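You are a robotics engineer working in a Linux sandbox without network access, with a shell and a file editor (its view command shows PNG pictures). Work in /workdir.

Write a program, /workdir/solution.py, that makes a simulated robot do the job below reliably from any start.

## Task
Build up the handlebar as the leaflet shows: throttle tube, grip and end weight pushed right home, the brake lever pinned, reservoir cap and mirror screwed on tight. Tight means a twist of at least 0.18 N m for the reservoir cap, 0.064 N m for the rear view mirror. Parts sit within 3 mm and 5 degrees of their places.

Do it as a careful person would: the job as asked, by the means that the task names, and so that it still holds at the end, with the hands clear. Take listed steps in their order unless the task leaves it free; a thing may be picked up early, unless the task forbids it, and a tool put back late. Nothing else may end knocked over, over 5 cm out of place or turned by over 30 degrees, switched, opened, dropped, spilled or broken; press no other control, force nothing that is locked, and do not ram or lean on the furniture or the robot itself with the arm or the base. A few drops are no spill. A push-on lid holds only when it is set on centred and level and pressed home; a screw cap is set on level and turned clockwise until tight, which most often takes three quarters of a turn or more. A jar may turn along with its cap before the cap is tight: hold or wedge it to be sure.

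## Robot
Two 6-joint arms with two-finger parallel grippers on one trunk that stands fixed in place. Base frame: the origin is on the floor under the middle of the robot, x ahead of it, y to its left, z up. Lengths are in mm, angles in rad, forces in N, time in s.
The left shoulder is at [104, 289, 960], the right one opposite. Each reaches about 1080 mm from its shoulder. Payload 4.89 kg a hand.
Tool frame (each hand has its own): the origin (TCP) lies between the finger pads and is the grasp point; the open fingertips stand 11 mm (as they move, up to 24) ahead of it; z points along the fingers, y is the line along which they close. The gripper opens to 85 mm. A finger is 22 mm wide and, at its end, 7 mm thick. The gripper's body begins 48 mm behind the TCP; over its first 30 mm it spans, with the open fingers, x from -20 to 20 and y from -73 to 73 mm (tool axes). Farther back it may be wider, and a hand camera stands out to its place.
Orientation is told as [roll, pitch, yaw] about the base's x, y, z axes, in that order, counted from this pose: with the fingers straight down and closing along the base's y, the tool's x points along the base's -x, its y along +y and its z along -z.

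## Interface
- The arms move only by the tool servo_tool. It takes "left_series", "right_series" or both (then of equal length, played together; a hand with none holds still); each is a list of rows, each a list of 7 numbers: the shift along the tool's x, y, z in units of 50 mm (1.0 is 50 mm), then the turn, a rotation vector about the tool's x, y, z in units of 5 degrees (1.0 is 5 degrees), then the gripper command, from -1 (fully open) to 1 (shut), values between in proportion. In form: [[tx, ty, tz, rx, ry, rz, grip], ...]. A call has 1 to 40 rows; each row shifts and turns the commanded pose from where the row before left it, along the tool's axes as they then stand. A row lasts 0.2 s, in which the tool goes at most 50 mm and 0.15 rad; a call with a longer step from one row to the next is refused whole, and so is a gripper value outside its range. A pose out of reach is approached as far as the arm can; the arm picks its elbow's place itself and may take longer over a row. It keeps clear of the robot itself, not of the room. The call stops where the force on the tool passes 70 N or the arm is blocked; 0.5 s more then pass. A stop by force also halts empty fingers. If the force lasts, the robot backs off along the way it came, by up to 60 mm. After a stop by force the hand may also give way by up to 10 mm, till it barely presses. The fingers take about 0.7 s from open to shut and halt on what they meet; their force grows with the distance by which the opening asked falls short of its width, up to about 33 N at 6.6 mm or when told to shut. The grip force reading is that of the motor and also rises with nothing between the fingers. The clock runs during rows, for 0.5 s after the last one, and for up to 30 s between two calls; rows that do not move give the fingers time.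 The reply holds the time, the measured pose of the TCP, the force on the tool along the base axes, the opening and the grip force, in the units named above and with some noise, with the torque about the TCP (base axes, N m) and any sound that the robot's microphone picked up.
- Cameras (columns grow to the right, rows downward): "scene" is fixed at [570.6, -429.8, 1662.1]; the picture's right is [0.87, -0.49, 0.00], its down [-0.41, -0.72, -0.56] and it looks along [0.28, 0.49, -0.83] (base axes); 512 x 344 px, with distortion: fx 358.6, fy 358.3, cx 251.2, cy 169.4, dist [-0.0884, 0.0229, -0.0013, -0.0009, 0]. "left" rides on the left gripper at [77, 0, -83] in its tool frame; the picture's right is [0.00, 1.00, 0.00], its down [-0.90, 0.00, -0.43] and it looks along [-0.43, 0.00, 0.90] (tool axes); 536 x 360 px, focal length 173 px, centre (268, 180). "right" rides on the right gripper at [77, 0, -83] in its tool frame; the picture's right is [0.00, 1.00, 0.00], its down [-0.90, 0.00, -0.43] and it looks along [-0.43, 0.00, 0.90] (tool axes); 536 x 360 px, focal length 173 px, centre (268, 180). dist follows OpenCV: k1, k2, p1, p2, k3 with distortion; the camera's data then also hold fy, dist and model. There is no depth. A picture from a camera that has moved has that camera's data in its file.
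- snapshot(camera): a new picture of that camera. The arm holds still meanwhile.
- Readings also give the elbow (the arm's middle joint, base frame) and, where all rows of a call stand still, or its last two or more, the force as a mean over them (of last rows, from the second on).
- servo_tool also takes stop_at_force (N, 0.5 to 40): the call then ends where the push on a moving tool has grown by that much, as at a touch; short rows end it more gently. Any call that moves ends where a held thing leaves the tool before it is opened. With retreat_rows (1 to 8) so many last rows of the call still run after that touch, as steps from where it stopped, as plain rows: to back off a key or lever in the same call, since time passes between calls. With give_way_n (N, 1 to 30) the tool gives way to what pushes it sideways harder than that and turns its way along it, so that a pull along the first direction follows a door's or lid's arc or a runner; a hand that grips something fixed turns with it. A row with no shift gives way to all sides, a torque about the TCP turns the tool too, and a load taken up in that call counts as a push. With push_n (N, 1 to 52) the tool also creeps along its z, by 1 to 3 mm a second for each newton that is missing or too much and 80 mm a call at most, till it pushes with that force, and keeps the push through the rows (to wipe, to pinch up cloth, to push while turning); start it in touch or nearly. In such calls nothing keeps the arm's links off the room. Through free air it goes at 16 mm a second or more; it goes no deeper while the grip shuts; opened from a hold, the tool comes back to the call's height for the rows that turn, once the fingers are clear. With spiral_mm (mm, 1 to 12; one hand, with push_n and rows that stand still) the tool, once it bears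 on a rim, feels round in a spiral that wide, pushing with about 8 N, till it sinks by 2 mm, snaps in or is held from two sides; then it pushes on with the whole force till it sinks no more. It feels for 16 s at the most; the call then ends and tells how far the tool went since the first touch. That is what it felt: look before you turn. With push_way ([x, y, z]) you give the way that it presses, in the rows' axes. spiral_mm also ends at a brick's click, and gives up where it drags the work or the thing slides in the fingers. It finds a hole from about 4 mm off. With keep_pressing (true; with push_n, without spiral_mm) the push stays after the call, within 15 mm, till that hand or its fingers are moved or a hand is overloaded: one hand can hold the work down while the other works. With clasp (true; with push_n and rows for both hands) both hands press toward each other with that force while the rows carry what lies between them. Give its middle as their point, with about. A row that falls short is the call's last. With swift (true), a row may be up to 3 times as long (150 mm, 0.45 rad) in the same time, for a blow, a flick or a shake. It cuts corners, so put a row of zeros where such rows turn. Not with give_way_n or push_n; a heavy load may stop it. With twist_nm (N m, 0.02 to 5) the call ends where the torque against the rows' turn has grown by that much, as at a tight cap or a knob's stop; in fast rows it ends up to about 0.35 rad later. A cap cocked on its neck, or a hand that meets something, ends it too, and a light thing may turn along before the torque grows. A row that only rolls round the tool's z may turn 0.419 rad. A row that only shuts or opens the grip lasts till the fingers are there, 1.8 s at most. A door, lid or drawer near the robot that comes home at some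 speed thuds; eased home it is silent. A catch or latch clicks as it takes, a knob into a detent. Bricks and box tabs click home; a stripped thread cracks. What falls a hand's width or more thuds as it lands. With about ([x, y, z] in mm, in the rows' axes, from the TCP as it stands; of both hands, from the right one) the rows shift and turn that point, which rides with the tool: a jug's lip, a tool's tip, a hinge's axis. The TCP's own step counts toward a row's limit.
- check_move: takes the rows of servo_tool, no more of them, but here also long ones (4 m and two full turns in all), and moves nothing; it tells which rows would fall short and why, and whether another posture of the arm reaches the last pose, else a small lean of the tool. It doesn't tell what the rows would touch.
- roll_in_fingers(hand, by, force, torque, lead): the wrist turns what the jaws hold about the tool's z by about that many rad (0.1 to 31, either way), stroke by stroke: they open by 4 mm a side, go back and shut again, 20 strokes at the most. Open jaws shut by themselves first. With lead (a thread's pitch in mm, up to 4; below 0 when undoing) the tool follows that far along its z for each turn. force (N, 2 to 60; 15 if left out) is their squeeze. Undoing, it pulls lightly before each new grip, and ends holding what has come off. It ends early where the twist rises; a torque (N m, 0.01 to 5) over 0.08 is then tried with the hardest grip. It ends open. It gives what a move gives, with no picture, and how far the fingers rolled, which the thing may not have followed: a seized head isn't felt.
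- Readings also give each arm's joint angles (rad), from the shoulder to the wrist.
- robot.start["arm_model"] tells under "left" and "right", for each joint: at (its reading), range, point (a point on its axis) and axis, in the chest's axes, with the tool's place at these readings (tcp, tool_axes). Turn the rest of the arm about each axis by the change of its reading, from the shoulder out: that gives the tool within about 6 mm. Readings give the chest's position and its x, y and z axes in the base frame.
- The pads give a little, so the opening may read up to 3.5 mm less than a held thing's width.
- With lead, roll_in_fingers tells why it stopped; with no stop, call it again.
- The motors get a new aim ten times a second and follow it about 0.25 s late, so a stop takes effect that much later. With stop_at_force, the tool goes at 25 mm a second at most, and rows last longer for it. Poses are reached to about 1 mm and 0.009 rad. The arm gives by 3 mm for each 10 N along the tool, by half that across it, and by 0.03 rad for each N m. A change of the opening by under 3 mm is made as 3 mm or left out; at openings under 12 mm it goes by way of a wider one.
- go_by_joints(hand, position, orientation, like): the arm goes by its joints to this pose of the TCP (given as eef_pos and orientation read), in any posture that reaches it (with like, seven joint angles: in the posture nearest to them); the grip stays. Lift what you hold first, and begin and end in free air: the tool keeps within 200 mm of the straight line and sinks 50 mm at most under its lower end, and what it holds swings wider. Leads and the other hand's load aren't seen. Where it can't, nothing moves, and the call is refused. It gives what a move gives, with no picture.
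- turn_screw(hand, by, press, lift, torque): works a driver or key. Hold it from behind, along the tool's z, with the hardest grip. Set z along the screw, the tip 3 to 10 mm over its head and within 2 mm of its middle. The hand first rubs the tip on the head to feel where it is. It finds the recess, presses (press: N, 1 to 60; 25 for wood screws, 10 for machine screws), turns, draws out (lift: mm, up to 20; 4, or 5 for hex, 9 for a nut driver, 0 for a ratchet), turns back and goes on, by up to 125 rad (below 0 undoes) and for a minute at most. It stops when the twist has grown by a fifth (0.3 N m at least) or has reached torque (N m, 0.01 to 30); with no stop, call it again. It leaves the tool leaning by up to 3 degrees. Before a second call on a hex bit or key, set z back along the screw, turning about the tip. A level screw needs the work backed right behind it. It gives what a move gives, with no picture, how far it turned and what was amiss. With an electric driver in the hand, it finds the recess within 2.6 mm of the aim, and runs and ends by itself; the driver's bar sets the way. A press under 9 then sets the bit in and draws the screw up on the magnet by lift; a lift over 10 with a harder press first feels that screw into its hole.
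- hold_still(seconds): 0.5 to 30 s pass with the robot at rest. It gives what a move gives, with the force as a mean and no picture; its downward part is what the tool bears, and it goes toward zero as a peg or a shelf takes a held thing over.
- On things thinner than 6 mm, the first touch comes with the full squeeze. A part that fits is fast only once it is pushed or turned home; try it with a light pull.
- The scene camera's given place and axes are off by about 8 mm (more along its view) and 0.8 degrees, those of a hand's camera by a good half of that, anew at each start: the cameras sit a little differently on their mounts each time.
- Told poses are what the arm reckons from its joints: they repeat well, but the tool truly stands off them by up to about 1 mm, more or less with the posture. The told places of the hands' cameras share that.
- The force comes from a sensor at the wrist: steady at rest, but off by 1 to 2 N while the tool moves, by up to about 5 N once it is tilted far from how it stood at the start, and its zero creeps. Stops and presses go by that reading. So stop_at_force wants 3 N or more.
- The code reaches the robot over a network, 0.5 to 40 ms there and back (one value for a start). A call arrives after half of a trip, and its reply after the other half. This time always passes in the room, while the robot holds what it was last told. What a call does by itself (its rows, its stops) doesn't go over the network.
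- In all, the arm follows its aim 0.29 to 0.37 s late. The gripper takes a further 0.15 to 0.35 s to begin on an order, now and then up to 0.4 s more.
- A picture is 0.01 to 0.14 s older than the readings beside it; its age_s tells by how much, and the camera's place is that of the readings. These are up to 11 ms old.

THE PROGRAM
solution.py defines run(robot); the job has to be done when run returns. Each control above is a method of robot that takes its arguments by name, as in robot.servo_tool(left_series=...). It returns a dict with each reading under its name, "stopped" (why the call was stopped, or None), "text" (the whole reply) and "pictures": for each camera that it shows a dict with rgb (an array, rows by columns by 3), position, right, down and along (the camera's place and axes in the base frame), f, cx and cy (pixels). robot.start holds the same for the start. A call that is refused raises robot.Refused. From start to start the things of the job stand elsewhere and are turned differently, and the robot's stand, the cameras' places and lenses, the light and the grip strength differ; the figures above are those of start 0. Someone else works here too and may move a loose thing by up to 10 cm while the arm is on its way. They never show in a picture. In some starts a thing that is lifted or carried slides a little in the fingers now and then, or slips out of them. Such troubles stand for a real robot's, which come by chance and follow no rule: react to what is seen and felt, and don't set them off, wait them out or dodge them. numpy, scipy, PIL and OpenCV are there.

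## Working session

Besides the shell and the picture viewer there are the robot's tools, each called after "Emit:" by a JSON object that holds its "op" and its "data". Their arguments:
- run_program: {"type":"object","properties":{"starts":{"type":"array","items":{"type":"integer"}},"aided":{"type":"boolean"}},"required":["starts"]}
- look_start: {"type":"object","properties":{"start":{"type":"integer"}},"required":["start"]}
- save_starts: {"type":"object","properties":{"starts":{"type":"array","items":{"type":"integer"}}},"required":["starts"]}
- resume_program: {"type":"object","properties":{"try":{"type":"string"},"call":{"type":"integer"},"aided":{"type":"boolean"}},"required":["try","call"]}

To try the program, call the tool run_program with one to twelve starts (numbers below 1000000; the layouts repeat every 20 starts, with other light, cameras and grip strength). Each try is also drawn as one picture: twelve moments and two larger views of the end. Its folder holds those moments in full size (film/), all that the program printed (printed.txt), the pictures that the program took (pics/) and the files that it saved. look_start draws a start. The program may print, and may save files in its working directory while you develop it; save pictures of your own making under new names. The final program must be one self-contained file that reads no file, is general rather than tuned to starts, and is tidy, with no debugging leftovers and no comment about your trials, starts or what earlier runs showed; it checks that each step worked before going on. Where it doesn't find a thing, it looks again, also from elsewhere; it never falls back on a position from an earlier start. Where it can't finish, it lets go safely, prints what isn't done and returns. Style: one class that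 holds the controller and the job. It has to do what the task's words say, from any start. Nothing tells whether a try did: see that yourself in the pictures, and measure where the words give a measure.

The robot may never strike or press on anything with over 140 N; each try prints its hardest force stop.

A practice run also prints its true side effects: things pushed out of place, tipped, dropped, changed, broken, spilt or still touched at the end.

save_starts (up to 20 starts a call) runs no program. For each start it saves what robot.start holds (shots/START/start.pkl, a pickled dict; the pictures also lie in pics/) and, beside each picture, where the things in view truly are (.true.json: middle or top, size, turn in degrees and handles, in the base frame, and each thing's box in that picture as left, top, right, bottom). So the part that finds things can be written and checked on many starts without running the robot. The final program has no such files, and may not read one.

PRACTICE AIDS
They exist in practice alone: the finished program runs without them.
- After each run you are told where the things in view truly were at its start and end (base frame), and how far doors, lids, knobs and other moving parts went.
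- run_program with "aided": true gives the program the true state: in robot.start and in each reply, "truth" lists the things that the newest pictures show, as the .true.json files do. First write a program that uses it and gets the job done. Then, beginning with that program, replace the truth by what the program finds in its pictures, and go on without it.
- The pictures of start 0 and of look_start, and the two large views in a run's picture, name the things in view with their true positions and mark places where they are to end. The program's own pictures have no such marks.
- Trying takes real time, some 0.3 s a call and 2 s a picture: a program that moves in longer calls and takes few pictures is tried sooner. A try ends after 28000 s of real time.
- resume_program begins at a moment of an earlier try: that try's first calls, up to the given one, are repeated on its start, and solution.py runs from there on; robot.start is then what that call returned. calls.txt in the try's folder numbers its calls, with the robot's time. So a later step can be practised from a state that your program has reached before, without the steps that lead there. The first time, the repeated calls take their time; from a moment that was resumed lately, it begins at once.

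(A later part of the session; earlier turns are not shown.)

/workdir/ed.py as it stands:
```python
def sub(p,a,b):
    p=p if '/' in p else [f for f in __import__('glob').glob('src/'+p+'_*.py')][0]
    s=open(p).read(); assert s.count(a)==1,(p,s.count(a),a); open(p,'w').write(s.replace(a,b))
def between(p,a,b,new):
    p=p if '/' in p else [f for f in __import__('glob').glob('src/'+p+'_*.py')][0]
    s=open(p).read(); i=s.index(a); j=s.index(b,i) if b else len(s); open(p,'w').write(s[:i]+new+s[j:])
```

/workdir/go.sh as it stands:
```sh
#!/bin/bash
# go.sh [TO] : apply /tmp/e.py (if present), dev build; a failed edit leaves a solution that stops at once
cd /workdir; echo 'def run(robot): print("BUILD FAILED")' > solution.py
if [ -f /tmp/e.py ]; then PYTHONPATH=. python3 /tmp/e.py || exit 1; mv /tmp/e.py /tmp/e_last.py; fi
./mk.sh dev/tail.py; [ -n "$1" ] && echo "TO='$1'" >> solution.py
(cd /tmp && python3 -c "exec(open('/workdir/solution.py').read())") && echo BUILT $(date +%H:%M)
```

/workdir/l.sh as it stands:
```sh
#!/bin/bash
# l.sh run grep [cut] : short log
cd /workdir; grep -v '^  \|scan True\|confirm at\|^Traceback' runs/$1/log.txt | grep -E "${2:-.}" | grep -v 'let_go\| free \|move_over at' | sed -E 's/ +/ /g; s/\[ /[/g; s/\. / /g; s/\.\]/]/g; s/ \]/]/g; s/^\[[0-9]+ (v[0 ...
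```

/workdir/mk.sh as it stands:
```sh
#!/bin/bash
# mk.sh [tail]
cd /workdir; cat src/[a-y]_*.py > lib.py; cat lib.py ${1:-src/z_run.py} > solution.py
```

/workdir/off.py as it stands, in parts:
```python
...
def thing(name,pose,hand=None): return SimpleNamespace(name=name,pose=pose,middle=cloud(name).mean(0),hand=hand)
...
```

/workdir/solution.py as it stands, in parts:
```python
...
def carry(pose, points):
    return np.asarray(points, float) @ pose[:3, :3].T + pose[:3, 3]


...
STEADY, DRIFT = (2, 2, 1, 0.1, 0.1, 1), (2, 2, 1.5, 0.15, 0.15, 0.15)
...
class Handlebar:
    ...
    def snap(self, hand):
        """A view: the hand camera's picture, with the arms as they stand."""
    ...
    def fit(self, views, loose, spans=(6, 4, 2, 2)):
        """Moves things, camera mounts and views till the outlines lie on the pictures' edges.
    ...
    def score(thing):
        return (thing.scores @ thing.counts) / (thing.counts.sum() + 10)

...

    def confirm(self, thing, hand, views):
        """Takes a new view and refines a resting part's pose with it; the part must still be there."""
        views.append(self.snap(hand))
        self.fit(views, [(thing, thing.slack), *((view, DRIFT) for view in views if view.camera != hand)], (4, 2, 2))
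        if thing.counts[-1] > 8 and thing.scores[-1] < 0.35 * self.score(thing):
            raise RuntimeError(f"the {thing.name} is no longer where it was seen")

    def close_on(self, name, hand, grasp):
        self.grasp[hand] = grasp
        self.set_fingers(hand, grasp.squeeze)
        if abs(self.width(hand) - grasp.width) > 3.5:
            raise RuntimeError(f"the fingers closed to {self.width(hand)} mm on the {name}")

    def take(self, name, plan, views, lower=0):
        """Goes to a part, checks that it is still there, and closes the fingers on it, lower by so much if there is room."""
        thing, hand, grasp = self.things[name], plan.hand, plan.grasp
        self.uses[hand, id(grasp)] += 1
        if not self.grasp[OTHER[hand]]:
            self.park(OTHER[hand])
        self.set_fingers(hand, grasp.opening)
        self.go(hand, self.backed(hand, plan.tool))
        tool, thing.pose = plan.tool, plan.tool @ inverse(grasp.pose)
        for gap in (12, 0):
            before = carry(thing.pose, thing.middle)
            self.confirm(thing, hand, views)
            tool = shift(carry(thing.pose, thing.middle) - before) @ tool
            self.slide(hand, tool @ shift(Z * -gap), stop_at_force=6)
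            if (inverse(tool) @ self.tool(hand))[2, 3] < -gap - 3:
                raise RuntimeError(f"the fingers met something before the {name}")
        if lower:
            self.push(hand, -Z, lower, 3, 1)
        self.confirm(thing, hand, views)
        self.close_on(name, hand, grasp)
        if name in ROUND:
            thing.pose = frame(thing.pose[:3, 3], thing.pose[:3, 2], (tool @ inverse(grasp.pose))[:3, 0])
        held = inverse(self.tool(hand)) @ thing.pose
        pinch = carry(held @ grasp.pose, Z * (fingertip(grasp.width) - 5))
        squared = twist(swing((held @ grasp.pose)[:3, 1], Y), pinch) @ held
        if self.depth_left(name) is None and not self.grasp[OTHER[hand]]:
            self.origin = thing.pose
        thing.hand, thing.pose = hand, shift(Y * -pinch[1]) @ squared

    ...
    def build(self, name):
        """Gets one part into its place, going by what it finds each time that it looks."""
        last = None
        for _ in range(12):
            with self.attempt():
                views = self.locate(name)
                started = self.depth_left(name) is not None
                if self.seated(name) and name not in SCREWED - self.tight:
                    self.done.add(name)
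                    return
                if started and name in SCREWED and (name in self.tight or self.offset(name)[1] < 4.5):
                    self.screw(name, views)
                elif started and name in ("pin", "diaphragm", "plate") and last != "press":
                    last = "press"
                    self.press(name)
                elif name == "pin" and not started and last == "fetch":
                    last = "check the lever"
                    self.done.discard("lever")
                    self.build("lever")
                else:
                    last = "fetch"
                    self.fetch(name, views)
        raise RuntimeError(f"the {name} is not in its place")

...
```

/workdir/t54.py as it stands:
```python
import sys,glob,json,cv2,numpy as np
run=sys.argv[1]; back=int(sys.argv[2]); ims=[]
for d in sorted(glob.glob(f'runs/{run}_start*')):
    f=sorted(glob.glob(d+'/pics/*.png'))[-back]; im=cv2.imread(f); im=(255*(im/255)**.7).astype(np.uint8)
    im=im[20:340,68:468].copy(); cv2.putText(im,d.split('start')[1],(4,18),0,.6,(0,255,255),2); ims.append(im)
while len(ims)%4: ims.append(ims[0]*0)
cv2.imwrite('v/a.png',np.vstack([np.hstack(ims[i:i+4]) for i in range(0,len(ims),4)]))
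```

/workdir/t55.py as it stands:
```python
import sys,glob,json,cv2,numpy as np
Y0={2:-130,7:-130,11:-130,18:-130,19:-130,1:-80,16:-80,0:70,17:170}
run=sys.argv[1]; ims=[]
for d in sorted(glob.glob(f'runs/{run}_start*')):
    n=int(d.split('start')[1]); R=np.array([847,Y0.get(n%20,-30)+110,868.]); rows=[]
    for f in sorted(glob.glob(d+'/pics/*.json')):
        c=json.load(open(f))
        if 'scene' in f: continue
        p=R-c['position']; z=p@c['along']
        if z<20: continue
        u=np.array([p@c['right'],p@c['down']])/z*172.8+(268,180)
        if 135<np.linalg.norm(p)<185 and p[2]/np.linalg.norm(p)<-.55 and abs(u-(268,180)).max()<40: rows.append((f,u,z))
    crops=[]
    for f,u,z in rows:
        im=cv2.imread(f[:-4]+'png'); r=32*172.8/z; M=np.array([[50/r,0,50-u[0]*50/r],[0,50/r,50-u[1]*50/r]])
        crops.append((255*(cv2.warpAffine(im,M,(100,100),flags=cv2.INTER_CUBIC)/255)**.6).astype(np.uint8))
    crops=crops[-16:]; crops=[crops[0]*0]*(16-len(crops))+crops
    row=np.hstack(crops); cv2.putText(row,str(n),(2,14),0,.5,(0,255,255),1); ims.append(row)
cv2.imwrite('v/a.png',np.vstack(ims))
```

```bash
cd /workdir; ./l.sh 072_start117 ' pin ' 135 | head -24; echo; ./l.sh 072_start104 ' diaphragm ' 135 | head -24;  echo; ./l.sh 072_start119 ' pin |STOP' 135 | head -24; for d in runs/072*; do echo -n "$d $(grep -c 'feed False' $d/log.txt) $(grep -c 'seat_lever False' $d/log.txt) $(grep -c 'press ' $d/log.txt) $(grep -c STOP $d/log.txt) | "; grep '^   F' $d/log.txt | tail -1; done
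```

```text
v71 pin locate at [160 -158.3 7.5] tilt 91 s.74/50,.70/50,.80/43 ERR [0.1 0.3 -0.3] tilt 90
v73 pin push False at [160 -157 7.9] tilt 90 s.71/51,.72/49,.80/42,.53/42,.70/58
v74 pin take at [160.9 -158 7.6] tilt 90 s.71/50,.73/49,.79/42,.54/42,.70/57,.67/63 r w32.1 F[0.1 -3.5 2.6]
v75 pin hold at [160.4 -155.7 45.8] tilt 90 s.83/58 r w32.1 F[0.5 -1 -1.4] ERR [-0.4 1.9 1] tilt 90
v75 pin push True at [-113.9 -23.7 7.4] tilt 90 s.83/58 r w32.1 F[0.3 0.2 1.2]
v75 pin move_over True at [-113.9 -23.7 7.4] tilt 90 s.83/58
v81 pin locate at [-114.2 71.1 7.6] tilt 90 s.74/44,.76/51,.77/51 ERR [-0.1 -0.3 -0.2] tilt 90
v96 pin locate at [-114.2 71.1 7.6] tilt 90 s.79/45,.76/50,.74/52 ERR [-0.1 -0.2 -0.2] tilt 90
v98 pin push False at [-114.4 71.2 7.7] tilt 90 s.75/44,.71/52,.73/50,.78/39,.75/49
v99 pin take at [-114 70.4 7.8] tilt 89 s.73/46,.71/51,.74/50,.78/38,.75/48,.56/50 l w12.7 F[0.1 0.2 0.2]
v100 pin hold at [-114.2 70.5 47.4] tilt 89 s.70/35 l w12.7 F[-0.1 0.5 -0.7] ERR [-0.1 0.1 0.6] tilt 90
v100 pin push True at [-114.8 -24.7 7.9] tilt 90 s.70/35 l w12.7 F[0.2 0.1 1.5]
v100 pin move_over True at [-114.8 -24.7 7.9] tilt 90 s.70/35
v103 pin locate at [-115.7 -24.5 7.9] tilt 89 s.64/54,.69/52,.78/43 ERR [0.4 0.1 0.1] tilt 90
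v112 lever confirm FAILED the pin is no longer where it was seen off [-0 0 0] 0.0 s.57/153,.59/163,.61/112 ERR [0.6 0 1.9] tilt 2
v112 lever take FAILED the pin is no longer where it was seen off [-0 0 0] 0.0 s.57/153,.59/163,.61/112 ERR [0.6 0 1.9] tilt 2
v124 lever confirm FAILED the pin is no longer where it was seen off [0 0 0] 0.0 s.58/152,.58/167,.63/112 ERR [0.6 0 1.9] tilt 2
v124 lever take FAILED the pin is no longer where it was seen off [0 0 0] 0.0 s.58/152,.58/167,.63/112 ERR [0.6 0 1.9] tilt 2
== pin cpu 61

v96 diaphragm locate at [-171.7 292.9 0.2] tilt 48 s.66/68,.62/61,.66/61 ERR [0.8 -1.3 -0.1] tilt 47
v99 diaphragm take at [-171.8 292.7 0.6] tilt 48 s.66/68,.60/62,.65/60,.47/59,.45/64,.40/63 l w11.7 F[-0.9 0.9 3.8]
v100 diaphragm hold FAILED the diaphragm is not in the left hand at [-162.8 290.7 18.3] tilt 81 s.23/59 l w9.7 F[0.9 0.9 1.7] ERR [-4.3
v100 diaphragm push True at [-114.5 19.5 -4.6] tilt 0 s.23/59 l w9.7 F[1.9 0.8 2]
v110 diaphragm locate at [-157 290.3 5.2] tilt 0 s.63/66,.77/67,.71/67 ERR [1.4 -0.8 -0] tilt 0
v113 diaphragm take at [-157 289.9 5.4] tilt 0 s.62/67,.78/67,.70/70,.71/62,.52/70,.40/70 l w7.7 F[0.5 0.2 3]
v114 diaphragm hold at [-155.6 289.3 45.1] tilt 0 s.60/66 l w7.7 F[0.4 0.2 0.1] ERR [1.9 -0.8 -0.2] tilt 1
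v116 diaphragm hold off [-2.6 -1 26.3] 0.1 s.38/63,.68/38 l w7.7 F[0.4 0 0.7] ERR [0.8 -2 0.6] tilt 1
v116 diaphragm line_up off [0.5 -0 27.5] 0.3 s.38/63,.68/38 l w7.7 F[0.2 0.3 0.2]
v116 diaphragm push False off [0.7 -0.5 0.2] 0.5 s.38/63,.68/38 l w7.7 F[-1.6 0.7 7.2]
v116 diaphragm feed True off [0.7 -0.5 0.2] 0.5 s.38/63,.68/38 l w7.7 F[-1.6 0.7 7.2]
v119 diaphragm locate off [1.4 -0.4 -0.9] 0.4 s.71/48,.66/59,.73/24 ERR [0.6 -1.6 0.2] tilt 0
== diaphragm cpu 34

v59 pin locate at [114.7 -43.1 5.8] tilt 89 s.55/33,.73/46,.62/43 ERR [-0.5 -1.4 -1] tilt 90
v61 pin push False at [115.1 -42.9 6] tilt 89 s.59/30,.67/49,.60/43,.68/37,.57/43
v62 pin take off [84.3 -79 -63.4] 89.0 s.56/30,.58/47,.62/41,.69/35,.67/44,.63/47 r w12.9 F[-0.1 -0.1 0.8]
v63 pin hold off [85.3 -78.3 -22.9] 89.0 s.62/40 r w12.9 F[-0.1 -0.7 -0.7] ERR [0.6 0.1 -0.1] tilt 90
v63 pin push True at [-114.3 125.1 6.9] tilt 90 s.62/40 r w12.9 F[0.1 0 0.7]
v63 pin move_over True at [-114.3 125.1 6.9] tilt 90 s.62/40
v66 pin locate at [-111.5 123.6 6.2] tilt 89 s.77/46,.69/48,.70/39 ERR [-0.7 -0.8 0.4] tilt 90
v81 pin locate at [-110.9 123.5 6] tilt 89 s.73/46,.57/46,.78/39 ERR [-0.1 -0.9 0.2] tilt 90
v84 pin take at [-110.9 123.5 6.3] tilt 90 s.78/48,.69/46,.72/38,.79/27,.76/30,.72/32 r w12.9 F[-0.4 1.4 0.5]
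[233] STOP right stopped in row 6 (right hand): the held thing left the tool
v85 pin hold FAILED the pin is not in the right hand at [-111.1 123.5 45.9] tilt 90 s.78/48,.69/46,.72/38,.79/27,.76/30,.72/32 r w0.0 F
v91 pin locate at [-109.1 110.8 6.2] tilt 89 s.73/45,.61/49,.77/41 ERR [-0.3 -1.6 -0.6] tilt 90
[273] STOP right stopped in row 12 (right hand): the held thing left the tool
== pin cpu 45
runs/072_start104 0 0 0 1 |    F [ 0.2 -0.5  1.3] [0.02, 0.01, 0.3]
runs/072_start112 0 0 0 1 |    F [-1.4  0.2 -0.2] [-0.08, -0.2, 0.26]
runs/072_start113 1 0 1 1 |    F [ 0.1 -1.1 -0.1] [0.12, 0.0, 0.27]
runs/072_start114 0 0 0 1 |    F [-0.2  0.5 -0.5] [-0.1, 0.0, 0.25]
runs/072_start115 0 0 0 1 |    F [ 0.6 -0.2  0.3] [0.01, 0.07, 0.29]
runs/072_start116 3 0 0 1 |    F [ 0.7  0.1 -0.7] [-0.04, 0.08, 0.28]
runs/072_start117 0 0 0 1 |    F [-0.5 -0.5  0.5] [0.0, -0.07, 0.25]
runs/072_start118 0 0 0 1 |    F [-0.1 -0.4  0.3] [0.07, -0.02, 0.28]
runs/072_start119 0 0 0 2 |    F [ 0.5 -1.2  0.5] [0.15, 0.05, 0.27]
runs/072_start120 0 0 1 1 |    F [ 0.1 -0.2 -0.7] [0.01, 0.08, 0.28]
runs/072_start122 0 0 0 1 |    F [ 0.9  0.1 -0.8] [-0.06, 0.13, 0.3]
runs/072_start125 0 0 0 1 |    F [ 0.9 -1.   0.2] [0.15, 0.08, 0.26]
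```

```bash
cd /workdir; grep -n "" runs/072_start117/log.txt | sed -n '/v103 /,/== pin/p' | sed -E 's/ +/ /g; s/\[ /[/g' | cut -c1-150 | head -50; cat t43.py; cat t19.py | head -20
```

```text
98:[291 v103 633s] pin locate at [-115.7 -24.5 7.9] tilt 89 s.64/54,.69/52,.78/43 ERR [0.4 0.1 0.1] tilt 90
99:[297 v106 643s] lever locate off [-0.2 -0.3 0.7] 1.8 s.57/153,.59/163,.61/112 ERR [0.4 -0.3 0.5] tilt 2
100:== lever cpu 1
101:[303 v109 659s] lever locate off [-0. 0. 0.] 0.0 s.57/153,.59/163,.61/112 ERR [0.6 0. 1.9] tilt 2
102:[306 v110 669s] lever confirm off [-0. 0. 0.] 0.0 s.57/153,.59/163,.61/112 ERR [0.6 0. 1.9] tilt 2
103:[308 v111 672s] lever confirm off [-0. 0. 0.] 0.0 s.57/153,.59/163,.61/112 ERR [0.6 0. 1.9] tilt 2
104:[310 v112 674s] lever confirm FAILED the pin is no longer where it was seen off [-0. 0. 0.] 0.0 s.57/153,.59/163,.61/112 ERR [0.6 0. 1.9] tilt 2
105:[310 v112 674s] lever take FAILED the pin is no longer where it was seen off [-0. 0. 0.] 0.0 s.57/153,.59/163,.61/112 ERR [0.6 0. 1.9] tilt 2
106:[311 v112 676s] lever let_go off [-0. 0. 0.] 0.0 s.57/153,.59/163,.61/112
107:[311 v112 676s] lever free off [-0. 0. 0.] 0.0 s.57/153,.59/163,.61/112
108:[312 v112 679s] lever free off [-0. 0. 0.] 0.0 s.57/153,.59/163,.61/112
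109:[318 v115 694s] lever locate off [-0. 0. 0.] 0.0 s.57/153,.59/163,.61/112 ERR [0.6 0. 1.9] tilt 2
110:[324 v118 704s] lever locate off [-0.3 -0.2 0.8] 1.8 s.58/152,.58/167,.63/112 ERR [0.4 -0.2 0.5] tilt 2
111:== lever cpu 2
112:[330 v121 721s] lever locate off [0. 0. 0.] 0.0 s.58/152,.58/167,.63/112 ERR [0.6 0. 1.9] tilt 2
113:[333 v122 733s] lever confirm off [0. 0. 0.] 0.0 s.58/152,.58/167,.63/112 ERR [0.6 0. 1.9] tilt 2
114:[335 v123 736s] lever confirm off [0. 0. 0.] 0.0 s.58/152,.58/167,.63/112 ERR [0.6 0. 1.9] tilt 2
115:[337 v124 738s] lever confirm FAILED the pin is no longer where it was seen off [0. 0. 0.] 0.0 s.58/152,.58/167,.63/112 ERR [0.6 0. 1.9] tilt 2
116:[337 v124 738s] lever take FAILED the pin is no longer where it was seen off [0. 0. 0.] 0.0 s.58/152,.58/167,.63/112 ERR [0.6 0. 1.9] tilt 2
117:[338 v124 740s] lever let_go off [0. 0. 0.] 0.0 s.58/152,.58/167,.63/112
118:[338 v124 740s] lever free off [0. 0. 0.] 0.0 s.58/152,.58/167,.63/112
119:[340 v124 745s] lever free off [0. 0. 0.] 0.0 s.58/152,.58/167,.63/112
120:[346 v127 760s] lever locate off [0. 0. 0.] 0.0 s.58/152,.58/167,.63/112 ERR [0.6 0. 1.9] tilt 2
121:[352 v130 770s] lever locate off [-0.2 -0.3 0.7] 1.7 s.56/153,.58/167,.60/112 ERR [0.7 -0.2 0.6] tilt 2
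122:== lever cpu 2
123:[358 v133 786s] lever locate off [-0. 0. 0.] 0.0 s.56/153,.58/167,.60/112 ERR [0.9 -0. 1.9] tilt 2
124:[361 v134 802s] lever confirm off [-0. 0. 0.] 0.0 s.56/153,.58/167,.60/112 ERR [0.9 -0. 1.9] tilt 2
125:[363 v135 805s] lever confirm off [-0. 0. 0.] 0.0 s.56/153,.58/167,.60/112 ERR [0.9 -0. 1.9] tilt 2
126:[365 v136 806s] lever confirm off [-0. 0. 0.] 0.0 s.56/153,.58/167,.60/112 ERR [0.9 -0. 1.9] tilt 2
127:[366 v136 808s] lever take off [-0. 0. 0.] 0.0 s.56/153,.58/167,.60/112
128:[368 v137 810s] lever check_hold off [-0. 0. 0.] 0.0 s.56/153,.58/167,.60/112 ERR [0.9 -0. 1.9] tilt 2
129:[372 v139 824s] lever check_hold off [0. 0. 0.] 0.0 s.56/153,.58/167,.60/112 ERR [0.9 -0. 2. ] tilt 2
130:[373 v139 826s] lever line_up off [0. 0. 0.] 0.0 s.56/153,.58/167,.60/112
131:[374 v139 829s] lever push True off [0. 0. 0.] 0.0 s.56/153,.58/167,.60/112
132:[374 v139 829s] lever feed True off [0. 0. 0.] 0.0 s.56/153,.58/167,.60/112
133:[376 v139 832s] lever let_go off [0. 0. 0.] 0.0 s.56/153,.58/167,.60/112
134:[383 v142 843s] lever locate off [0. -0. 0.] 0.0 s.56/153,.58/167,.60/112 ERR [0.6 -0.2 2.2] tilt 2
135:== pin cpu 61
# t43.py name run:i ... : crops at the last true place of a part
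exec(open('t19.py').read())
ims=[]
for a in sys.argv[1:]:
    name,run,l=a.split(':')
    for i in map(int,l.split(',')):
        h,v=load(run,i); T=truths([v]).get(name); t=h.things.get(name)
        at=T['centre'] if T else carry(h.where(t,v),t.middle) if t else h.tool(v.camera)[:3,3]; sc=int(os.environ.get('SC',1))
        im=draw(h,v,[t] if t and os.environ.get('OL') else [],sc=sc,at=at,size=(400//sc,280//sc)); cv2.putText(im:=im.copy(),f'{run[-2:]}:{i}',(3,14),0,.5,(0,255,255)); ims.append(im)
        print(run,i,v.camera[0],T and (T['centre'],T['tilt'],T['yaw']))
tile(ims,min(len(ims),4))
exec(open('off.py').read())
def load(run,i,n=9):
    h=Handlebar(Fake(n)); d=pickle.load(open(f'runs/{run}/v{i:03d}.pkl','rb')); st=d['state']
    h.things={k:SimpleNamespace(**t) for k,t in st['things'].items()}; h.wood=st['wood']; h.opening=st['opening']; vars(h).update(st.get('extra',{})); h.grasp={k:g and Grasp(*g) for k,g in st.get('grasp',h.grasp).items()}
    for k,p in st['mounts'].items(): h.mounts[k].pose=p
    return h,mkview(h,f'runs/{run}/v{i:03d}.pkl')
def V(h,run,i): return mkview(h,f'runs/{run}/v{i:03d}.pkl')
def why(h,name,stop,grasps=None,top=1):
  part=PARTS[name]
  for hand in HANDS:
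    for gi,g in enumerate(grasps or part.grasps):
        st=h.stations(name,hand,g,*stop); best=None
        for cost,(tool,backed,away) in st[:12]:
            legs=[([tool,*h.line(hand,tool,backed,12)],g.opening),([tool,*h.line(hand,tool,away,25)],g.width)]
            gaps={k:round(min(h.clearance(hand,p,o,[(h.where(t),SHAPES[k])]) for p,o in legs),1) for k,t in h.things.items() if k!=name}
            if best is None or min(gaps.values())>best[0]: best=(min(gaps.values()),cost,tool,gaps)
        if best: print(hand[0],gi,len(st),round(best[1]),best[2][:3,2].round(1),{k:float(v) for k,v in best[3].items() if v<4})
```

```bash
cd /workdir; OL=1 SC=2 timeout 200 python3 t43.py pin:072_start117:110,111,112,124,134,135,136 pin:072_start116:86
```

```text
072_start117 110 l ([688.0, 146.0, 761.0], 90, 180.0)
072_start117 111 l ([688.0, 146.0, 761.0], 90, 180.0)
072_start117 112 l ([688.0, 146.0, 761.0], 90, 180.0)
072_start117 124 l ([688.0, 146.0, 761.0], 90, 180.0)
072_start117 134 l ([688.0, 146.0, 761.0], 90, 180.0)
072_start117 135 l ([688.0, 146.0, 761.0], 90, 180.0)
072_start117 136 l ([688.0, 146.0, 761.0], 90, 180.0)
072_start116 86 r ([843.0, -28.0, 870.0], 6, -172.0)
```

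View /workdir/v/a.png

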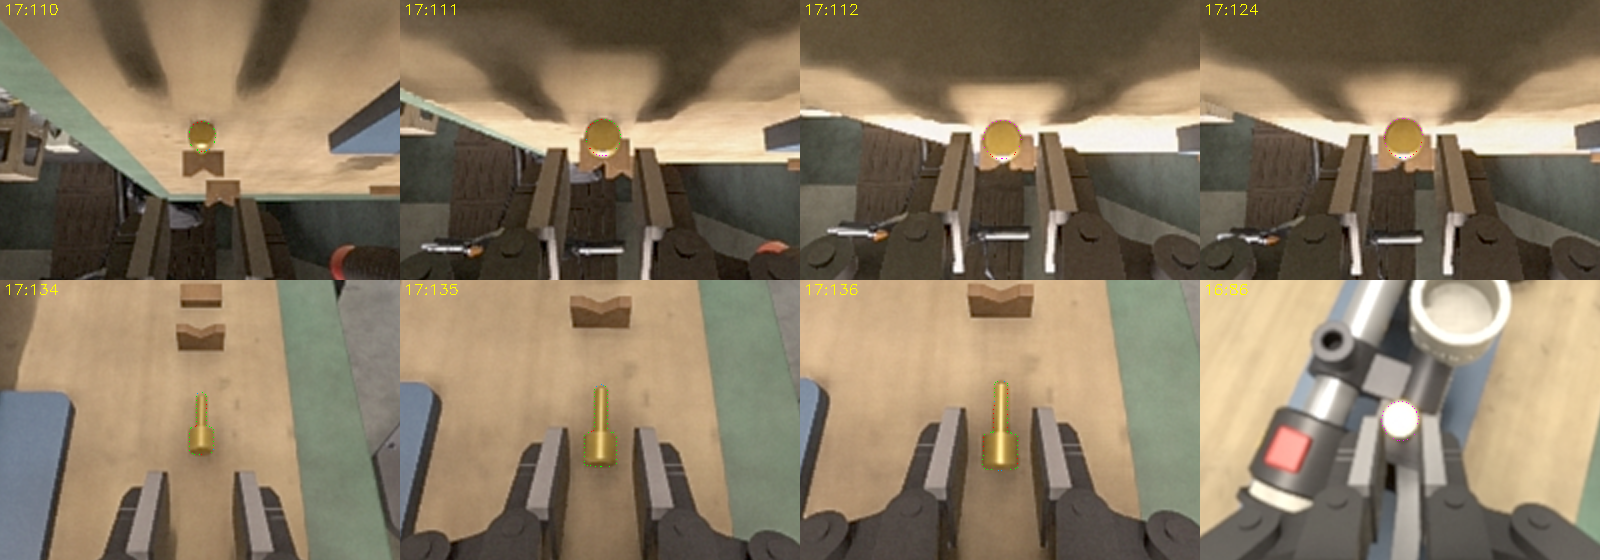

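```bash
cd /workdir; cat > /tmp/e.py <<'EOF'
from ed import *
between('g', '    def confirm(self', '    def close_on(', '''    def confirm(self, thing, hand, views):
        """Takes a new view, refines a resting part's pose with it and tells whether the part is still there."""
        views.append(self.snap(hand))
        self.fit(views, [(thing, thing.slack), *((view, DRIFT) for view in views if view.camera != hand)], (4, 2, 2))
        return thing.counts[-1] <= 8 or thing.scores[-1] >= 0.35 * self.score(thing)

''')
sub('g', '''            before = carry(thing.pose, thing.middle)
            self.confirm(thing, hand, views)
''', '''            before = carry(thing.pose, thing.middle)
            if not self.confirm(thing, hand, views):
                raise RuntimeError(f"the {name} is no longer where it was seen")
''')
sub('g', '''        last = None
        for _ in range(12):''', '''        last = None
        for _ in range(16):''')
EOF
./go.sh; ./mk.sh; python3 lint.py; diff final_v1.py solution.py; awk 'length>125' solution.py | wc -l
```

```text
BUILT 11:35
unused ['__init__']
undefined set()
self? set()
blank runs [] tight defs []
1169c1169
<         """Takes a new view and refines a resting part's pose with it; the part must still be there."""
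---
>         """Takes a new view, refines a resting part's pose with it and tells whether the part is still there."""
1172,1173c1172
<         if thing.counts[-1] > 8 and thing.scores[-1] < 0.35 * self.score(thing):
<             raise RuntimeError(f"the {thing.name} is no longer where it was seen")
---
>         return thing.counts[-1] <= 8 or thing.scores[-1] >= 0.35 * self.score(thing)
1192c1191,1192
<             self.confirm(thing, hand, views)
---
>             if not self.confirm(thing, hand, views):
>                 raise RuntimeError(f"the {name} is no longer where it was seen")
1595c1595
<         for _ in range(12):
---
>         for _ in range(16):
0
```

Emit:
{"op": "run_program", "data": {"starts": [132,133,134,135,136,137,138,139,140,141,142,143], "aided": false}}

```text
start 132: the program ran to its end; ended at 1153 s after 460 calls; force stops 0; side effects: none; picture: runs/073_start132/film.png
truly, at the start (base frame, mm): throttle tube middle [709.0, -288.0, 782.0], turned -33.0 degrees; rubber grip middle [709.0, 200.0, 786.0], turned -122.0 degrees; bar end weight middle [689.0, -126.0, 776.0], turned -92.0 degrees; brake lever middle [911.0, -265.0, 770.0], turned -90.0 degrees; pivot pin middle [950.0, -163.0, 760.0], turned -166.0 degrees; rubber diaphragm middle [785.0, 346.0, 748.0], turned 13.0 degrees; diaphragm plate middle [886.0, 343.0, 748.0], turned 7.0 degrees; reservoir cap middle [869.0, 195.0, 763.0], turned -90.0 degrees; rear view mirror middle [929.0, 265.0, 835.0], turned -90.0 degrees; handlebar middle [819.0, -4.0, 812.0], turned -90.0 degrees
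truly, at the end (base frame, mm): rubber grip middle [803.0, -86.0, 833.0], turned 115.0 degrees; bar end weight middle [803.0, -145.0, 833.0], turned 90.0 degrees; brake lever middle [854.0, -50.0, 832.0], turned -91.0 degrees; pivot pin middle [843.0, 20.0, 839.0], turned -132.0 degrees; reservoir cap middle [847.0, 80.0, 871.0], turned -140.0 degrees; rear view mirror middle [803.0, 49.0, 937.0], turned -90.0 degrees

start 133: the program ran to its end; ended at 1358 s after 544 calls; force stops 0; side effects: none; picture: runs/073_start133/film.png
truly, at the start (base frame, mm): throttle tube middle [709.0, -288.0, 782.0], turned -39.0 degrees; rubber grip middle [709.0, 200.0, 786.0], turned -119.0 degrees; bar end weight middle [689.0, -126.0, 776.0], turned -93.0 degrees; brake lever middle [911.0, -265.0, 770.0], turned -90.0 degrees; pivot pin middle [967.0, -87.0, 760.0], turned 180.0 degrees; rubber diaphragm middle [950.0, 130.0, 760.0], turned 30.0 degrees; diaphragm plate middle [744.0, 322.0, 759.0], turned 129.0 degrees; reservoir cap middle [869.0, 195.0, 763.0], turned -90.0 degrees; rear view mirror middle [929.0, 265.0, 835.0], turned -90.0 degrees
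truly, at the end (base frame, mm): rubber grip middle [804.0, -86.0, 833.0], turned 131.0 degrees; bar end weight middle [804.0, -145.0, 833.0], turned 90.0 degrees; brake lever middle [855.0, -50.0, 832.0], turned -91.0 degrees; pivot pin middle [844.0, 20.0, 839.0], turned 175.0 degrees; reservoir cap middle [848.0, 80.0, 871.0], turned -140.0 degrees; rear view mirror middle [804.0, 49.0, 937.0], turned -90.0 degrees
Trying anew: the diaphragm is not in the left hand.
Trying anew: the diaphragm is no longer where it was seen.

start 134: the program ran to its end; ended at 1123 s after 454 calls; force stops 0; side effects: none; picture: runs/073_start134/film.png
truly, at the start (base frame, mm): throttle tube middle [709.0, -288.0, 782.0], turned -33.0 degrees; rubber grip middle [709.0, 200.0, 786.0], turned -121.0 degrees; bar end weight middle [689.0, -126.0, 776.0], turned -92.0 degrees; brake lever middle [911.0, -265.0, 770.0], turned -90.0 degrees; pivot pin middle [950.0, -63.0, 760.0], turned 12.0 degrees; rubber diaphragm middle [867.0, 338.0, 755.0], turned -45.0 degrees; diaphragm plate middle [780.0, 216.0, 759.0], turned -144.0 degrees; reservoir cap middle [869.0, 195.0, 763.0], turned -90.0 degrees; rear view mirror middle [929.0, 265.0, 835.0], turned -90.0 degrees
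truly, at the end (base frame, mm): rubber grip middle [803.0, -86.0, 833.0], turned 131.0 degrees; bar end weight middle [804.0, -145.0, 833.0], turned 90.0 degrees; brake lever middle [854.0, -50.0, 832.0], turned -90.0 degrees; pivot pin middle [843.0, 20.0, 839.0], turned 117.0 degrees; reservoir cap middle [847.0, 80.0, 871.0], turned -129.0 degrees; rear view mirror middle [803.0, 49.0, 937.0], turned -90.0 degrees

start 135: the program ran to its end; ended at 1216 s after 514 calls; force stops 0; side effects: none; picture: runs/073_start135/film.png
truly, at the start (base frame, mm): throttle tube middle [709.0, -288.0, 782.0], turned -39.0 degrees; rubber grip middle [709.0, 200.0, 786.0], turned -120.0 degrees; bar end weight middle [689.0, -126.0, 776.0], turned -93.0 degrees; brake lever middle [911.0, -265.0, 770.0], turned -90.0 degrees; pivot pin middle [964.0, -163.0, 760.0], turned -32.0 degrees; rubber diaphragm middle [795.0, 246.0, 760.0], turned -82.0 degrees; diaphragm plate middle [724.0, 327.0, 759.0], turned 160.0 degrees; reservoir cap middle [869.0, 195.0, 763.0], turned -90.0 degrees; rear view mirror middle [929.0, 265.0, 835.0], turned -90.0 degrees; handlebar board middle [804.0, -30.0, 761.0], turned -90.0 degrees; handlebar middle [819.0, -4.0, 812.0], turned -90.0 degrees
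truly, at the end (base frame, mm): rubber grip middle [803.0, -85.0, 833.0], turned 178.0 degrees; bar end weight middle [803.0, -144.0, 833.0], turned 90.0 degrees; brake lever middle [853.0, -50.0, 832.0], turned -90.0 degrees; pivot pin middle [842.0, 21.0, 839.0], turned -160.0 degrees; reservoir cap middle [847.0, 80.0, 871.0], turned -135.0 degrees; rear view mirror middle [803.0, 49.0, 937.0], turned -90.0 degrees
Trying anew: the pin is no longer where it was seen.
Trying anew: the right hand did not get where it was sent (stopped in row 5 (right hand): the held thing left the tool; the commanded pose is now the measured one).

start 136: the program ran to its end; ended at 1173 s after 493 calls; force stops 0; side effects: none; picture: runs/073_start136/film.png
truly, at the start (base frame, mm): throttle tube middle [709.0, -338.0, 782.0], turned -33.0 degrees; rubber grip middle [709.0, 150.0, 786.0], turned -122.0 degrees; bar end weight middle [689.0, -176.0, 776.0], turned -92.0 degrees; brake lever middle [911.0, -315.0, 770.0], turned -90.0 degrees; pivot pin middle [913.0, -107.0, 760.0], turned 40.0 degrees; rubber diaphragm middle [694.0, 274.0, 760.0], turned 112.0 degrees; diaphragm plate middle [774.0, 293.0, 748.0], turned -168.0 degrees; reservoir cap middle [869.0, 145.0, 763.0], turned -90.0 degrees; rear view mirror middle [929.0, 215.0, 835.0], turned -90.0 degrees; handlebar middle [819.0, -54.0, 812.0], turned -90.0 degrees
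truly, at the end (base frame, mm): rubber grip middle [803.0, -135.0, 833.0], turned 49.0 degrees; bar end weight middle [803.0, -194.0, 833.0], turned 90.0 degrees; brake lever middle [854.0, -99.0, 832.0], turned -90.0 degrees; pivot pin middle [843.0, -29.0, 839.0], turned 102.0 degrees; reservoir cap middle [847.0, 30.0, 871.0], turned -116.0 degrees; rear view mirror middle [803.0, 0.0, 937.0], turned -91.0 degrees

start 137: the program ran to its end; ended at 1635 s after 721 calls; force stops 0; side effects: none; picture: runs/073_start137/film.png
truly, at the start (base frame, mm): throttle tube middle [709.0, -88.0, 782.0], turned -39.0 degrees; rubber grip middle [709.0, 400.0, 786.0], turned -119.0 degrees; bar end weight middle [689.0, 74.0, 776.0], turned -93.0 degrees; brake lever middle [911.0, -65.0, 770.0], turned -90.0 degrees; pivot pin middle [962.0, 12.0, 760.0], turned 13.0 degrees; rubber diaphragm middle [858.0, 494.0, 760.0], turned -73.0 degrees; diaphragm plate middle [932.0, 330.0, 759.0], turned 178.0 degrees; reservoir cap middle [842.0, 380.0, 763.0], turned 90.0 degrees; rear view mirror middle [929.0, 465.0, 835.0], turned -90.0 degrees; handlebar middle [819.0, 196.0, 812.0], turned -90.0 degrees
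truly, at the end (base frame, mm): rubber grip middle [803.0, 115.0, 833.0], turned 131.0 degrees; bar end weight middle [803.0, 56.0, 833.0], turned 90.0 degrees; brake lever middle [854.0, 151.0, 832.0], turned -91.0 degrees; pivot pin middle [843.0, 221.0, 839.0], turned 75.0 degrees; reservoir cap middle [847.0, 281.0, 871.0], turned 25.0 degrees; rear view mirror middle [803.0, 250.0, 937.0], turned -90.0 degrees
Trying anew: the pin is no longer where it was seen.
Trying anew: the diaphragm is nowhere to be seen.

start 138: the program ran to its end; ended at 1342 s after 579 calls; force stops 0; side effects: none; picture: runs/073_start138/film.png
truly, at the start (base frame, mm): throttle tube middle [709.0, -388.0, 782.0], turned -33.0 degrees; rubber grip middle [709.0, 100.0, 786.0], turned -121.0 degrees; bar end weight middle [689.0, -226.0, 776.0], turned -92.0 degrees; brake lever middle [911.0, -365.0, 770.0], turned -90.0 degrees; rubber diaphragm middle [945.0, 71.0, 760.0], turned 172.0 degrees; diaphragm plate middle [631.0, 152.0, 753.0], turned -163.0 degrees; reservoir cap middle [869.0, 95.0, 763.0], turned -90.0 degrees; rear view mirror middle [929.0, 165.0, 835.0], turned -90.0 degrees; handlebar middle [819.0, -104.0, 812.0], turned -90.0 degrees; handlebar board middle [804.0, -130.0, 761.0], turned -90.0 degrees
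truly, at the end (base frame, mm): rubber grip middle [803.0, -184.0, 833.0], turned 49.0 degrees; bar end weight middle [803.0, -243.0, 833.0], turned 90.0 degrees; brake lever middle [854.0, -149.0, 832.0], turned -91.0 degrees; pivot pin middle [843.0, -79.0, 839.0], turned -146.0 degrees; reservoir cap middle [847.0, -19.0, 871.0], turned -118.0 degrees; rear view mirror middle [803.0, -50.0, 937.0], turned -90.0 degrees
Trying anew: the diaphragm is not in the right hand.
Trying anew: the diaphragm is not in the right hand.

start 139: the program ran to its end; ended at 1768 s after 790 calls; force stops 0; side effects: none; picture: runs/073_start139/film.png
truly, at the start (base frame, mm): throttle tube middle [709.0, -388.0, 782.0], turned -40.0 degrees; rubber grip middle [709.0, 100.0, 786.0], turned -120.0 degrees; bar end weight middle [689.0, -226.0, 776.0], turned -93.0 degrees; brake lever middle [911.0, -365.0, 770.0], turned -90.0 degrees; pivot pin middle [921.0, -174.0, 760.0], turned -30.0 degrees; rubber diaphragm middle [644.0, 53.0, 760.0], turned -52.0 degrees; diaphragm plate middle [865.0, 219.0, 759.0], turned -20.0 degrees; reservoir cap middle [872.0, 114.0, 763.0], turned 12.0 degrees; rear view mirror middle [929.0, 165.0, 835.0], turned -90.0 degrees; handlebar board middle [804.0, -130.0, 761.0], turned -90.0 degrees; handlebar middle [819.0, -104.0, 812.0], turned -90.0 degrees
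truly, at the end (base frame, mm): rubber grip middle [803.0, -184.0, 833.0], turned 0.0 degrees; bar end weight middle [803.0, -243.0, 833.0], turned 90.0 degrees; brake lever middle [855.0, -148.0, 832.0], turned -90.0 degrees; pivot pin middle [843.0, -78.0, 839.0], turned -151.0 degrees; reservoir cap middle [847.0, -18.0, 871.0], turned -10.0 degrees; rear view mirror middle [803.0, -49.0, 937.0], turned -90.0 degrees

start 140: the program ran to its end; ended at 1153 s after 486 calls; force stops 0; side effects: none; picture: runs/073_start140/film.png
truly, at the start (base frame, mm): throttle tube middle [709.0, -188.0, 782.0], turned -39.0 degrees; rubber grip middle [709.0, 300.0, 786.0], turned -119.0 degrees; bar end weight middle [689.0, -26.0, 776.0], turned -93.0 degrees; brake lever middle [911.0, -165.0, 770.0], turned -90.0 degrees; pivot pin middle [974.0, 21.0, 756.0], turned 57.0 degrees; rubber diaphragm middle [915.0, 468.0, 746.0], turned -140.0 degrees; diaphragm plate middle [793.0, 416.0, 759.0], turned -26.0 degrees; reservoir cap middle [835.0, 324.0, 763.0], turned -99.0 degrees; rear view mirror middle [929.0, 365.0, 835.0], turned -90.0 degrees; handlebar board middle [804.0, 70.0, 761.0], turned -90.0 degrees; handlebar middle [819.0, 96.0, 812.0], turned -90.0 degrees
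truly, at the end (base frame, mm): rubber grip middle [803.0, 15.0, 833.0], turned 2.0 degrees; bar end weight middle [803.0, -45.0, 834.0], turned 28.0 degrees; brake lever middle [854.0, 50.0, 832.0], turned -91.0 degrees; pivot pin middle [843.0, 120.0, 839.0], turned 45.0 degrees; reservoir cap middle [847.0, 180.0, 871.0], turned -126.0 degrees; rear view mirror middle [803.0, 149.0, 937.0], turned -87.0 degrees

start 141: the program ran to its end; ended at 1145 s after 478 calls; force stops 0; side effects: none; picture: runs/073_start141/film.png
truly, at the start (base frame, mm): throttle tube middle [709.0, -338.0, 782.0], turned -33.0 degrees; rubber grip middle [709.0, 150.0, 786.0], turned -122.0 degrees; bar end weight middle [689.0, -176.0, 776.0], turned -92.0 degrees; brake lever middle [911.0, -315.0, 770.0], turned -90.0 degrees; pivot pin middle [904.0, -121.0, 760.0], turned -121.0 degrees; rubber diaphragm middle [731.0, 290.0, 754.0], turned 31.0 degrees; diaphragm plate middle [645.0, 178.0, 759.0], turned -144.0 degrees; reservoir cap middle [869.0, 145.0, 763.0], turned -90.0 degrees; rear view mirror middle [929.0, 215.0, 835.0], turned -90.0 degrees; handlebar board middle [804.0, -80.0, 761.0], turned -90.0 degrees; handlebar middle [819.0, -54.0, 812.0], turned -90.0 degrees
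truly, at the end (base frame, mm): rubber grip middle [803.0, -135.0, 833.0], turned 61.0 degrees; bar end weight middle [803.0, -194.0, 833.0], turned 90.0 degrees; brake lever middle [854.0, -100.0, 832.0], turned -90.0 degrees; pivot pin middle [843.0, -29.0, 839.0], turned -168.0 degrees; reservoir cap middle [847.0, 31.0, 871.0], turned -117.0 degrees; rear view mirror middle [803.0, 0.0, 937.0], turned -89.0 degrees

start 142: the program ran to its end; ended at 1243 s after 503 calls; force stops 0; side effects: none; picture: runs/073_start142/film.png
truly, at the start (base frame, mm): throttle tube middle [709.0, -388.0, 782.0], turned -38.0 degrees; rubber grip middle [709.0, 100.0, 786.0], turned -120.0 degrees; bar end weight middle [689.0, -226.0, 776.0], turned -92.0 degrees; brake lever middle [911.0, -365.0, 770.0], turned -90.0 degrees; pivot pin middle [972.0, -292.0, 756.0], turned -57.0 degrees; rubber diaphragm middle [792.0, 83.0, 760.0], turned 144.0 degrees; diaphragm plate middle [802.0, 273.0, 745.0], turned -21.0 degrees; reservoir cap middle [870.0, 125.0, 763.0], turned -132.0 degrees; rear view mirror middle [929.0, 165.0, 835.0], turned -90.0 degrees; handlebar board middle [804.0, -130.0, 761.0], turned -90.0 degrees; handlebar middle [819.0, -104.0, 812.0], turned -90.0 degrees
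truly, at the end (base frame, mm): rubber grip middle [803.0, -185.0, 833.0], turned 131.0 degrees; bar end weight middle [803.0, -244.0, 833.0], turned 90.0 degrees; brake lever middle [854.0, -149.0, 832.0], turned -90.0 degrees; pivot pin middle [843.0, -79.0, 839.0], turned -47.0 degrees; reservoir cap middle [847.0, -19.0, 871.0], turned -156.0 degrees; rear view mirror middle [803.0, -50.0, 937.0], turned -91.0 degrees
Trying anew: the diaphragm is not in the left hand.

start 143: the program ran to its end; ended at 1177 s after 500 calls; force stops 0; side effects: none; picture: runs/073_start143/film.png
truly, at the start (base frame, mm): throttle tube middle [709.0, -288.0, 782.0], turned -33.0 degrees; rubber grip middle [709.0, 200.0, 786.0], turned -122.0 degrees; bar end weight middle [689.0, -126.0, 776.0], turned -92.0 degrees; brake lever middle [911.0, -265.0, 770.0], turned -90.0 degrees; pivot pin middle [962.0, -172.0, 760.0], turned 159.0 degrees; rubber diaphragm middle [633.0, 224.0, 756.0], turned -3.0 degrees; diaphragm plate middle [812.0, 353.0, 745.0], turned 56.0 degrees; reservoir cap middle [835.0, 207.0, 763.0], turned 39.0 degrees; rear view mirror middle [929.0, 265.0, 835.0], turned -90.0 degrees; handlebar middle [819.0, -4.0, 812.0], turned -90.0 degrees
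truly, at the end (base frame, mm): rubber grip middle [804.0, -86.0, 833.0], turned 0.0 degrees; bar end weight middle [804.0, -145.0, 833.0], turned 90.0 degrees; brake lever middle [855.0, -50.0, 832.0], turned -90.0 degrees; pivot pin middle [843.0, 20.0, 839.0], turned 178.0 degrees; reservoir cap middle [848.0, 79.0, 871.0], turned 94.0 degrees; rear view mirror middle [804.0, 48.0, 937.0], turned -90.0 degrees
Trying anew: the grip is not in the right hand.
```

```bash
cd /workdir; cp solution.py final_v2.py; python3 t54.py 073 3; cp v/a.png v/b.png; sed -i 's/crops\[-16:\]/crops[-12:]/; s/(16-len/(12-len/' t55.py; python3 t55.py 073
```

```text
(no output)
```

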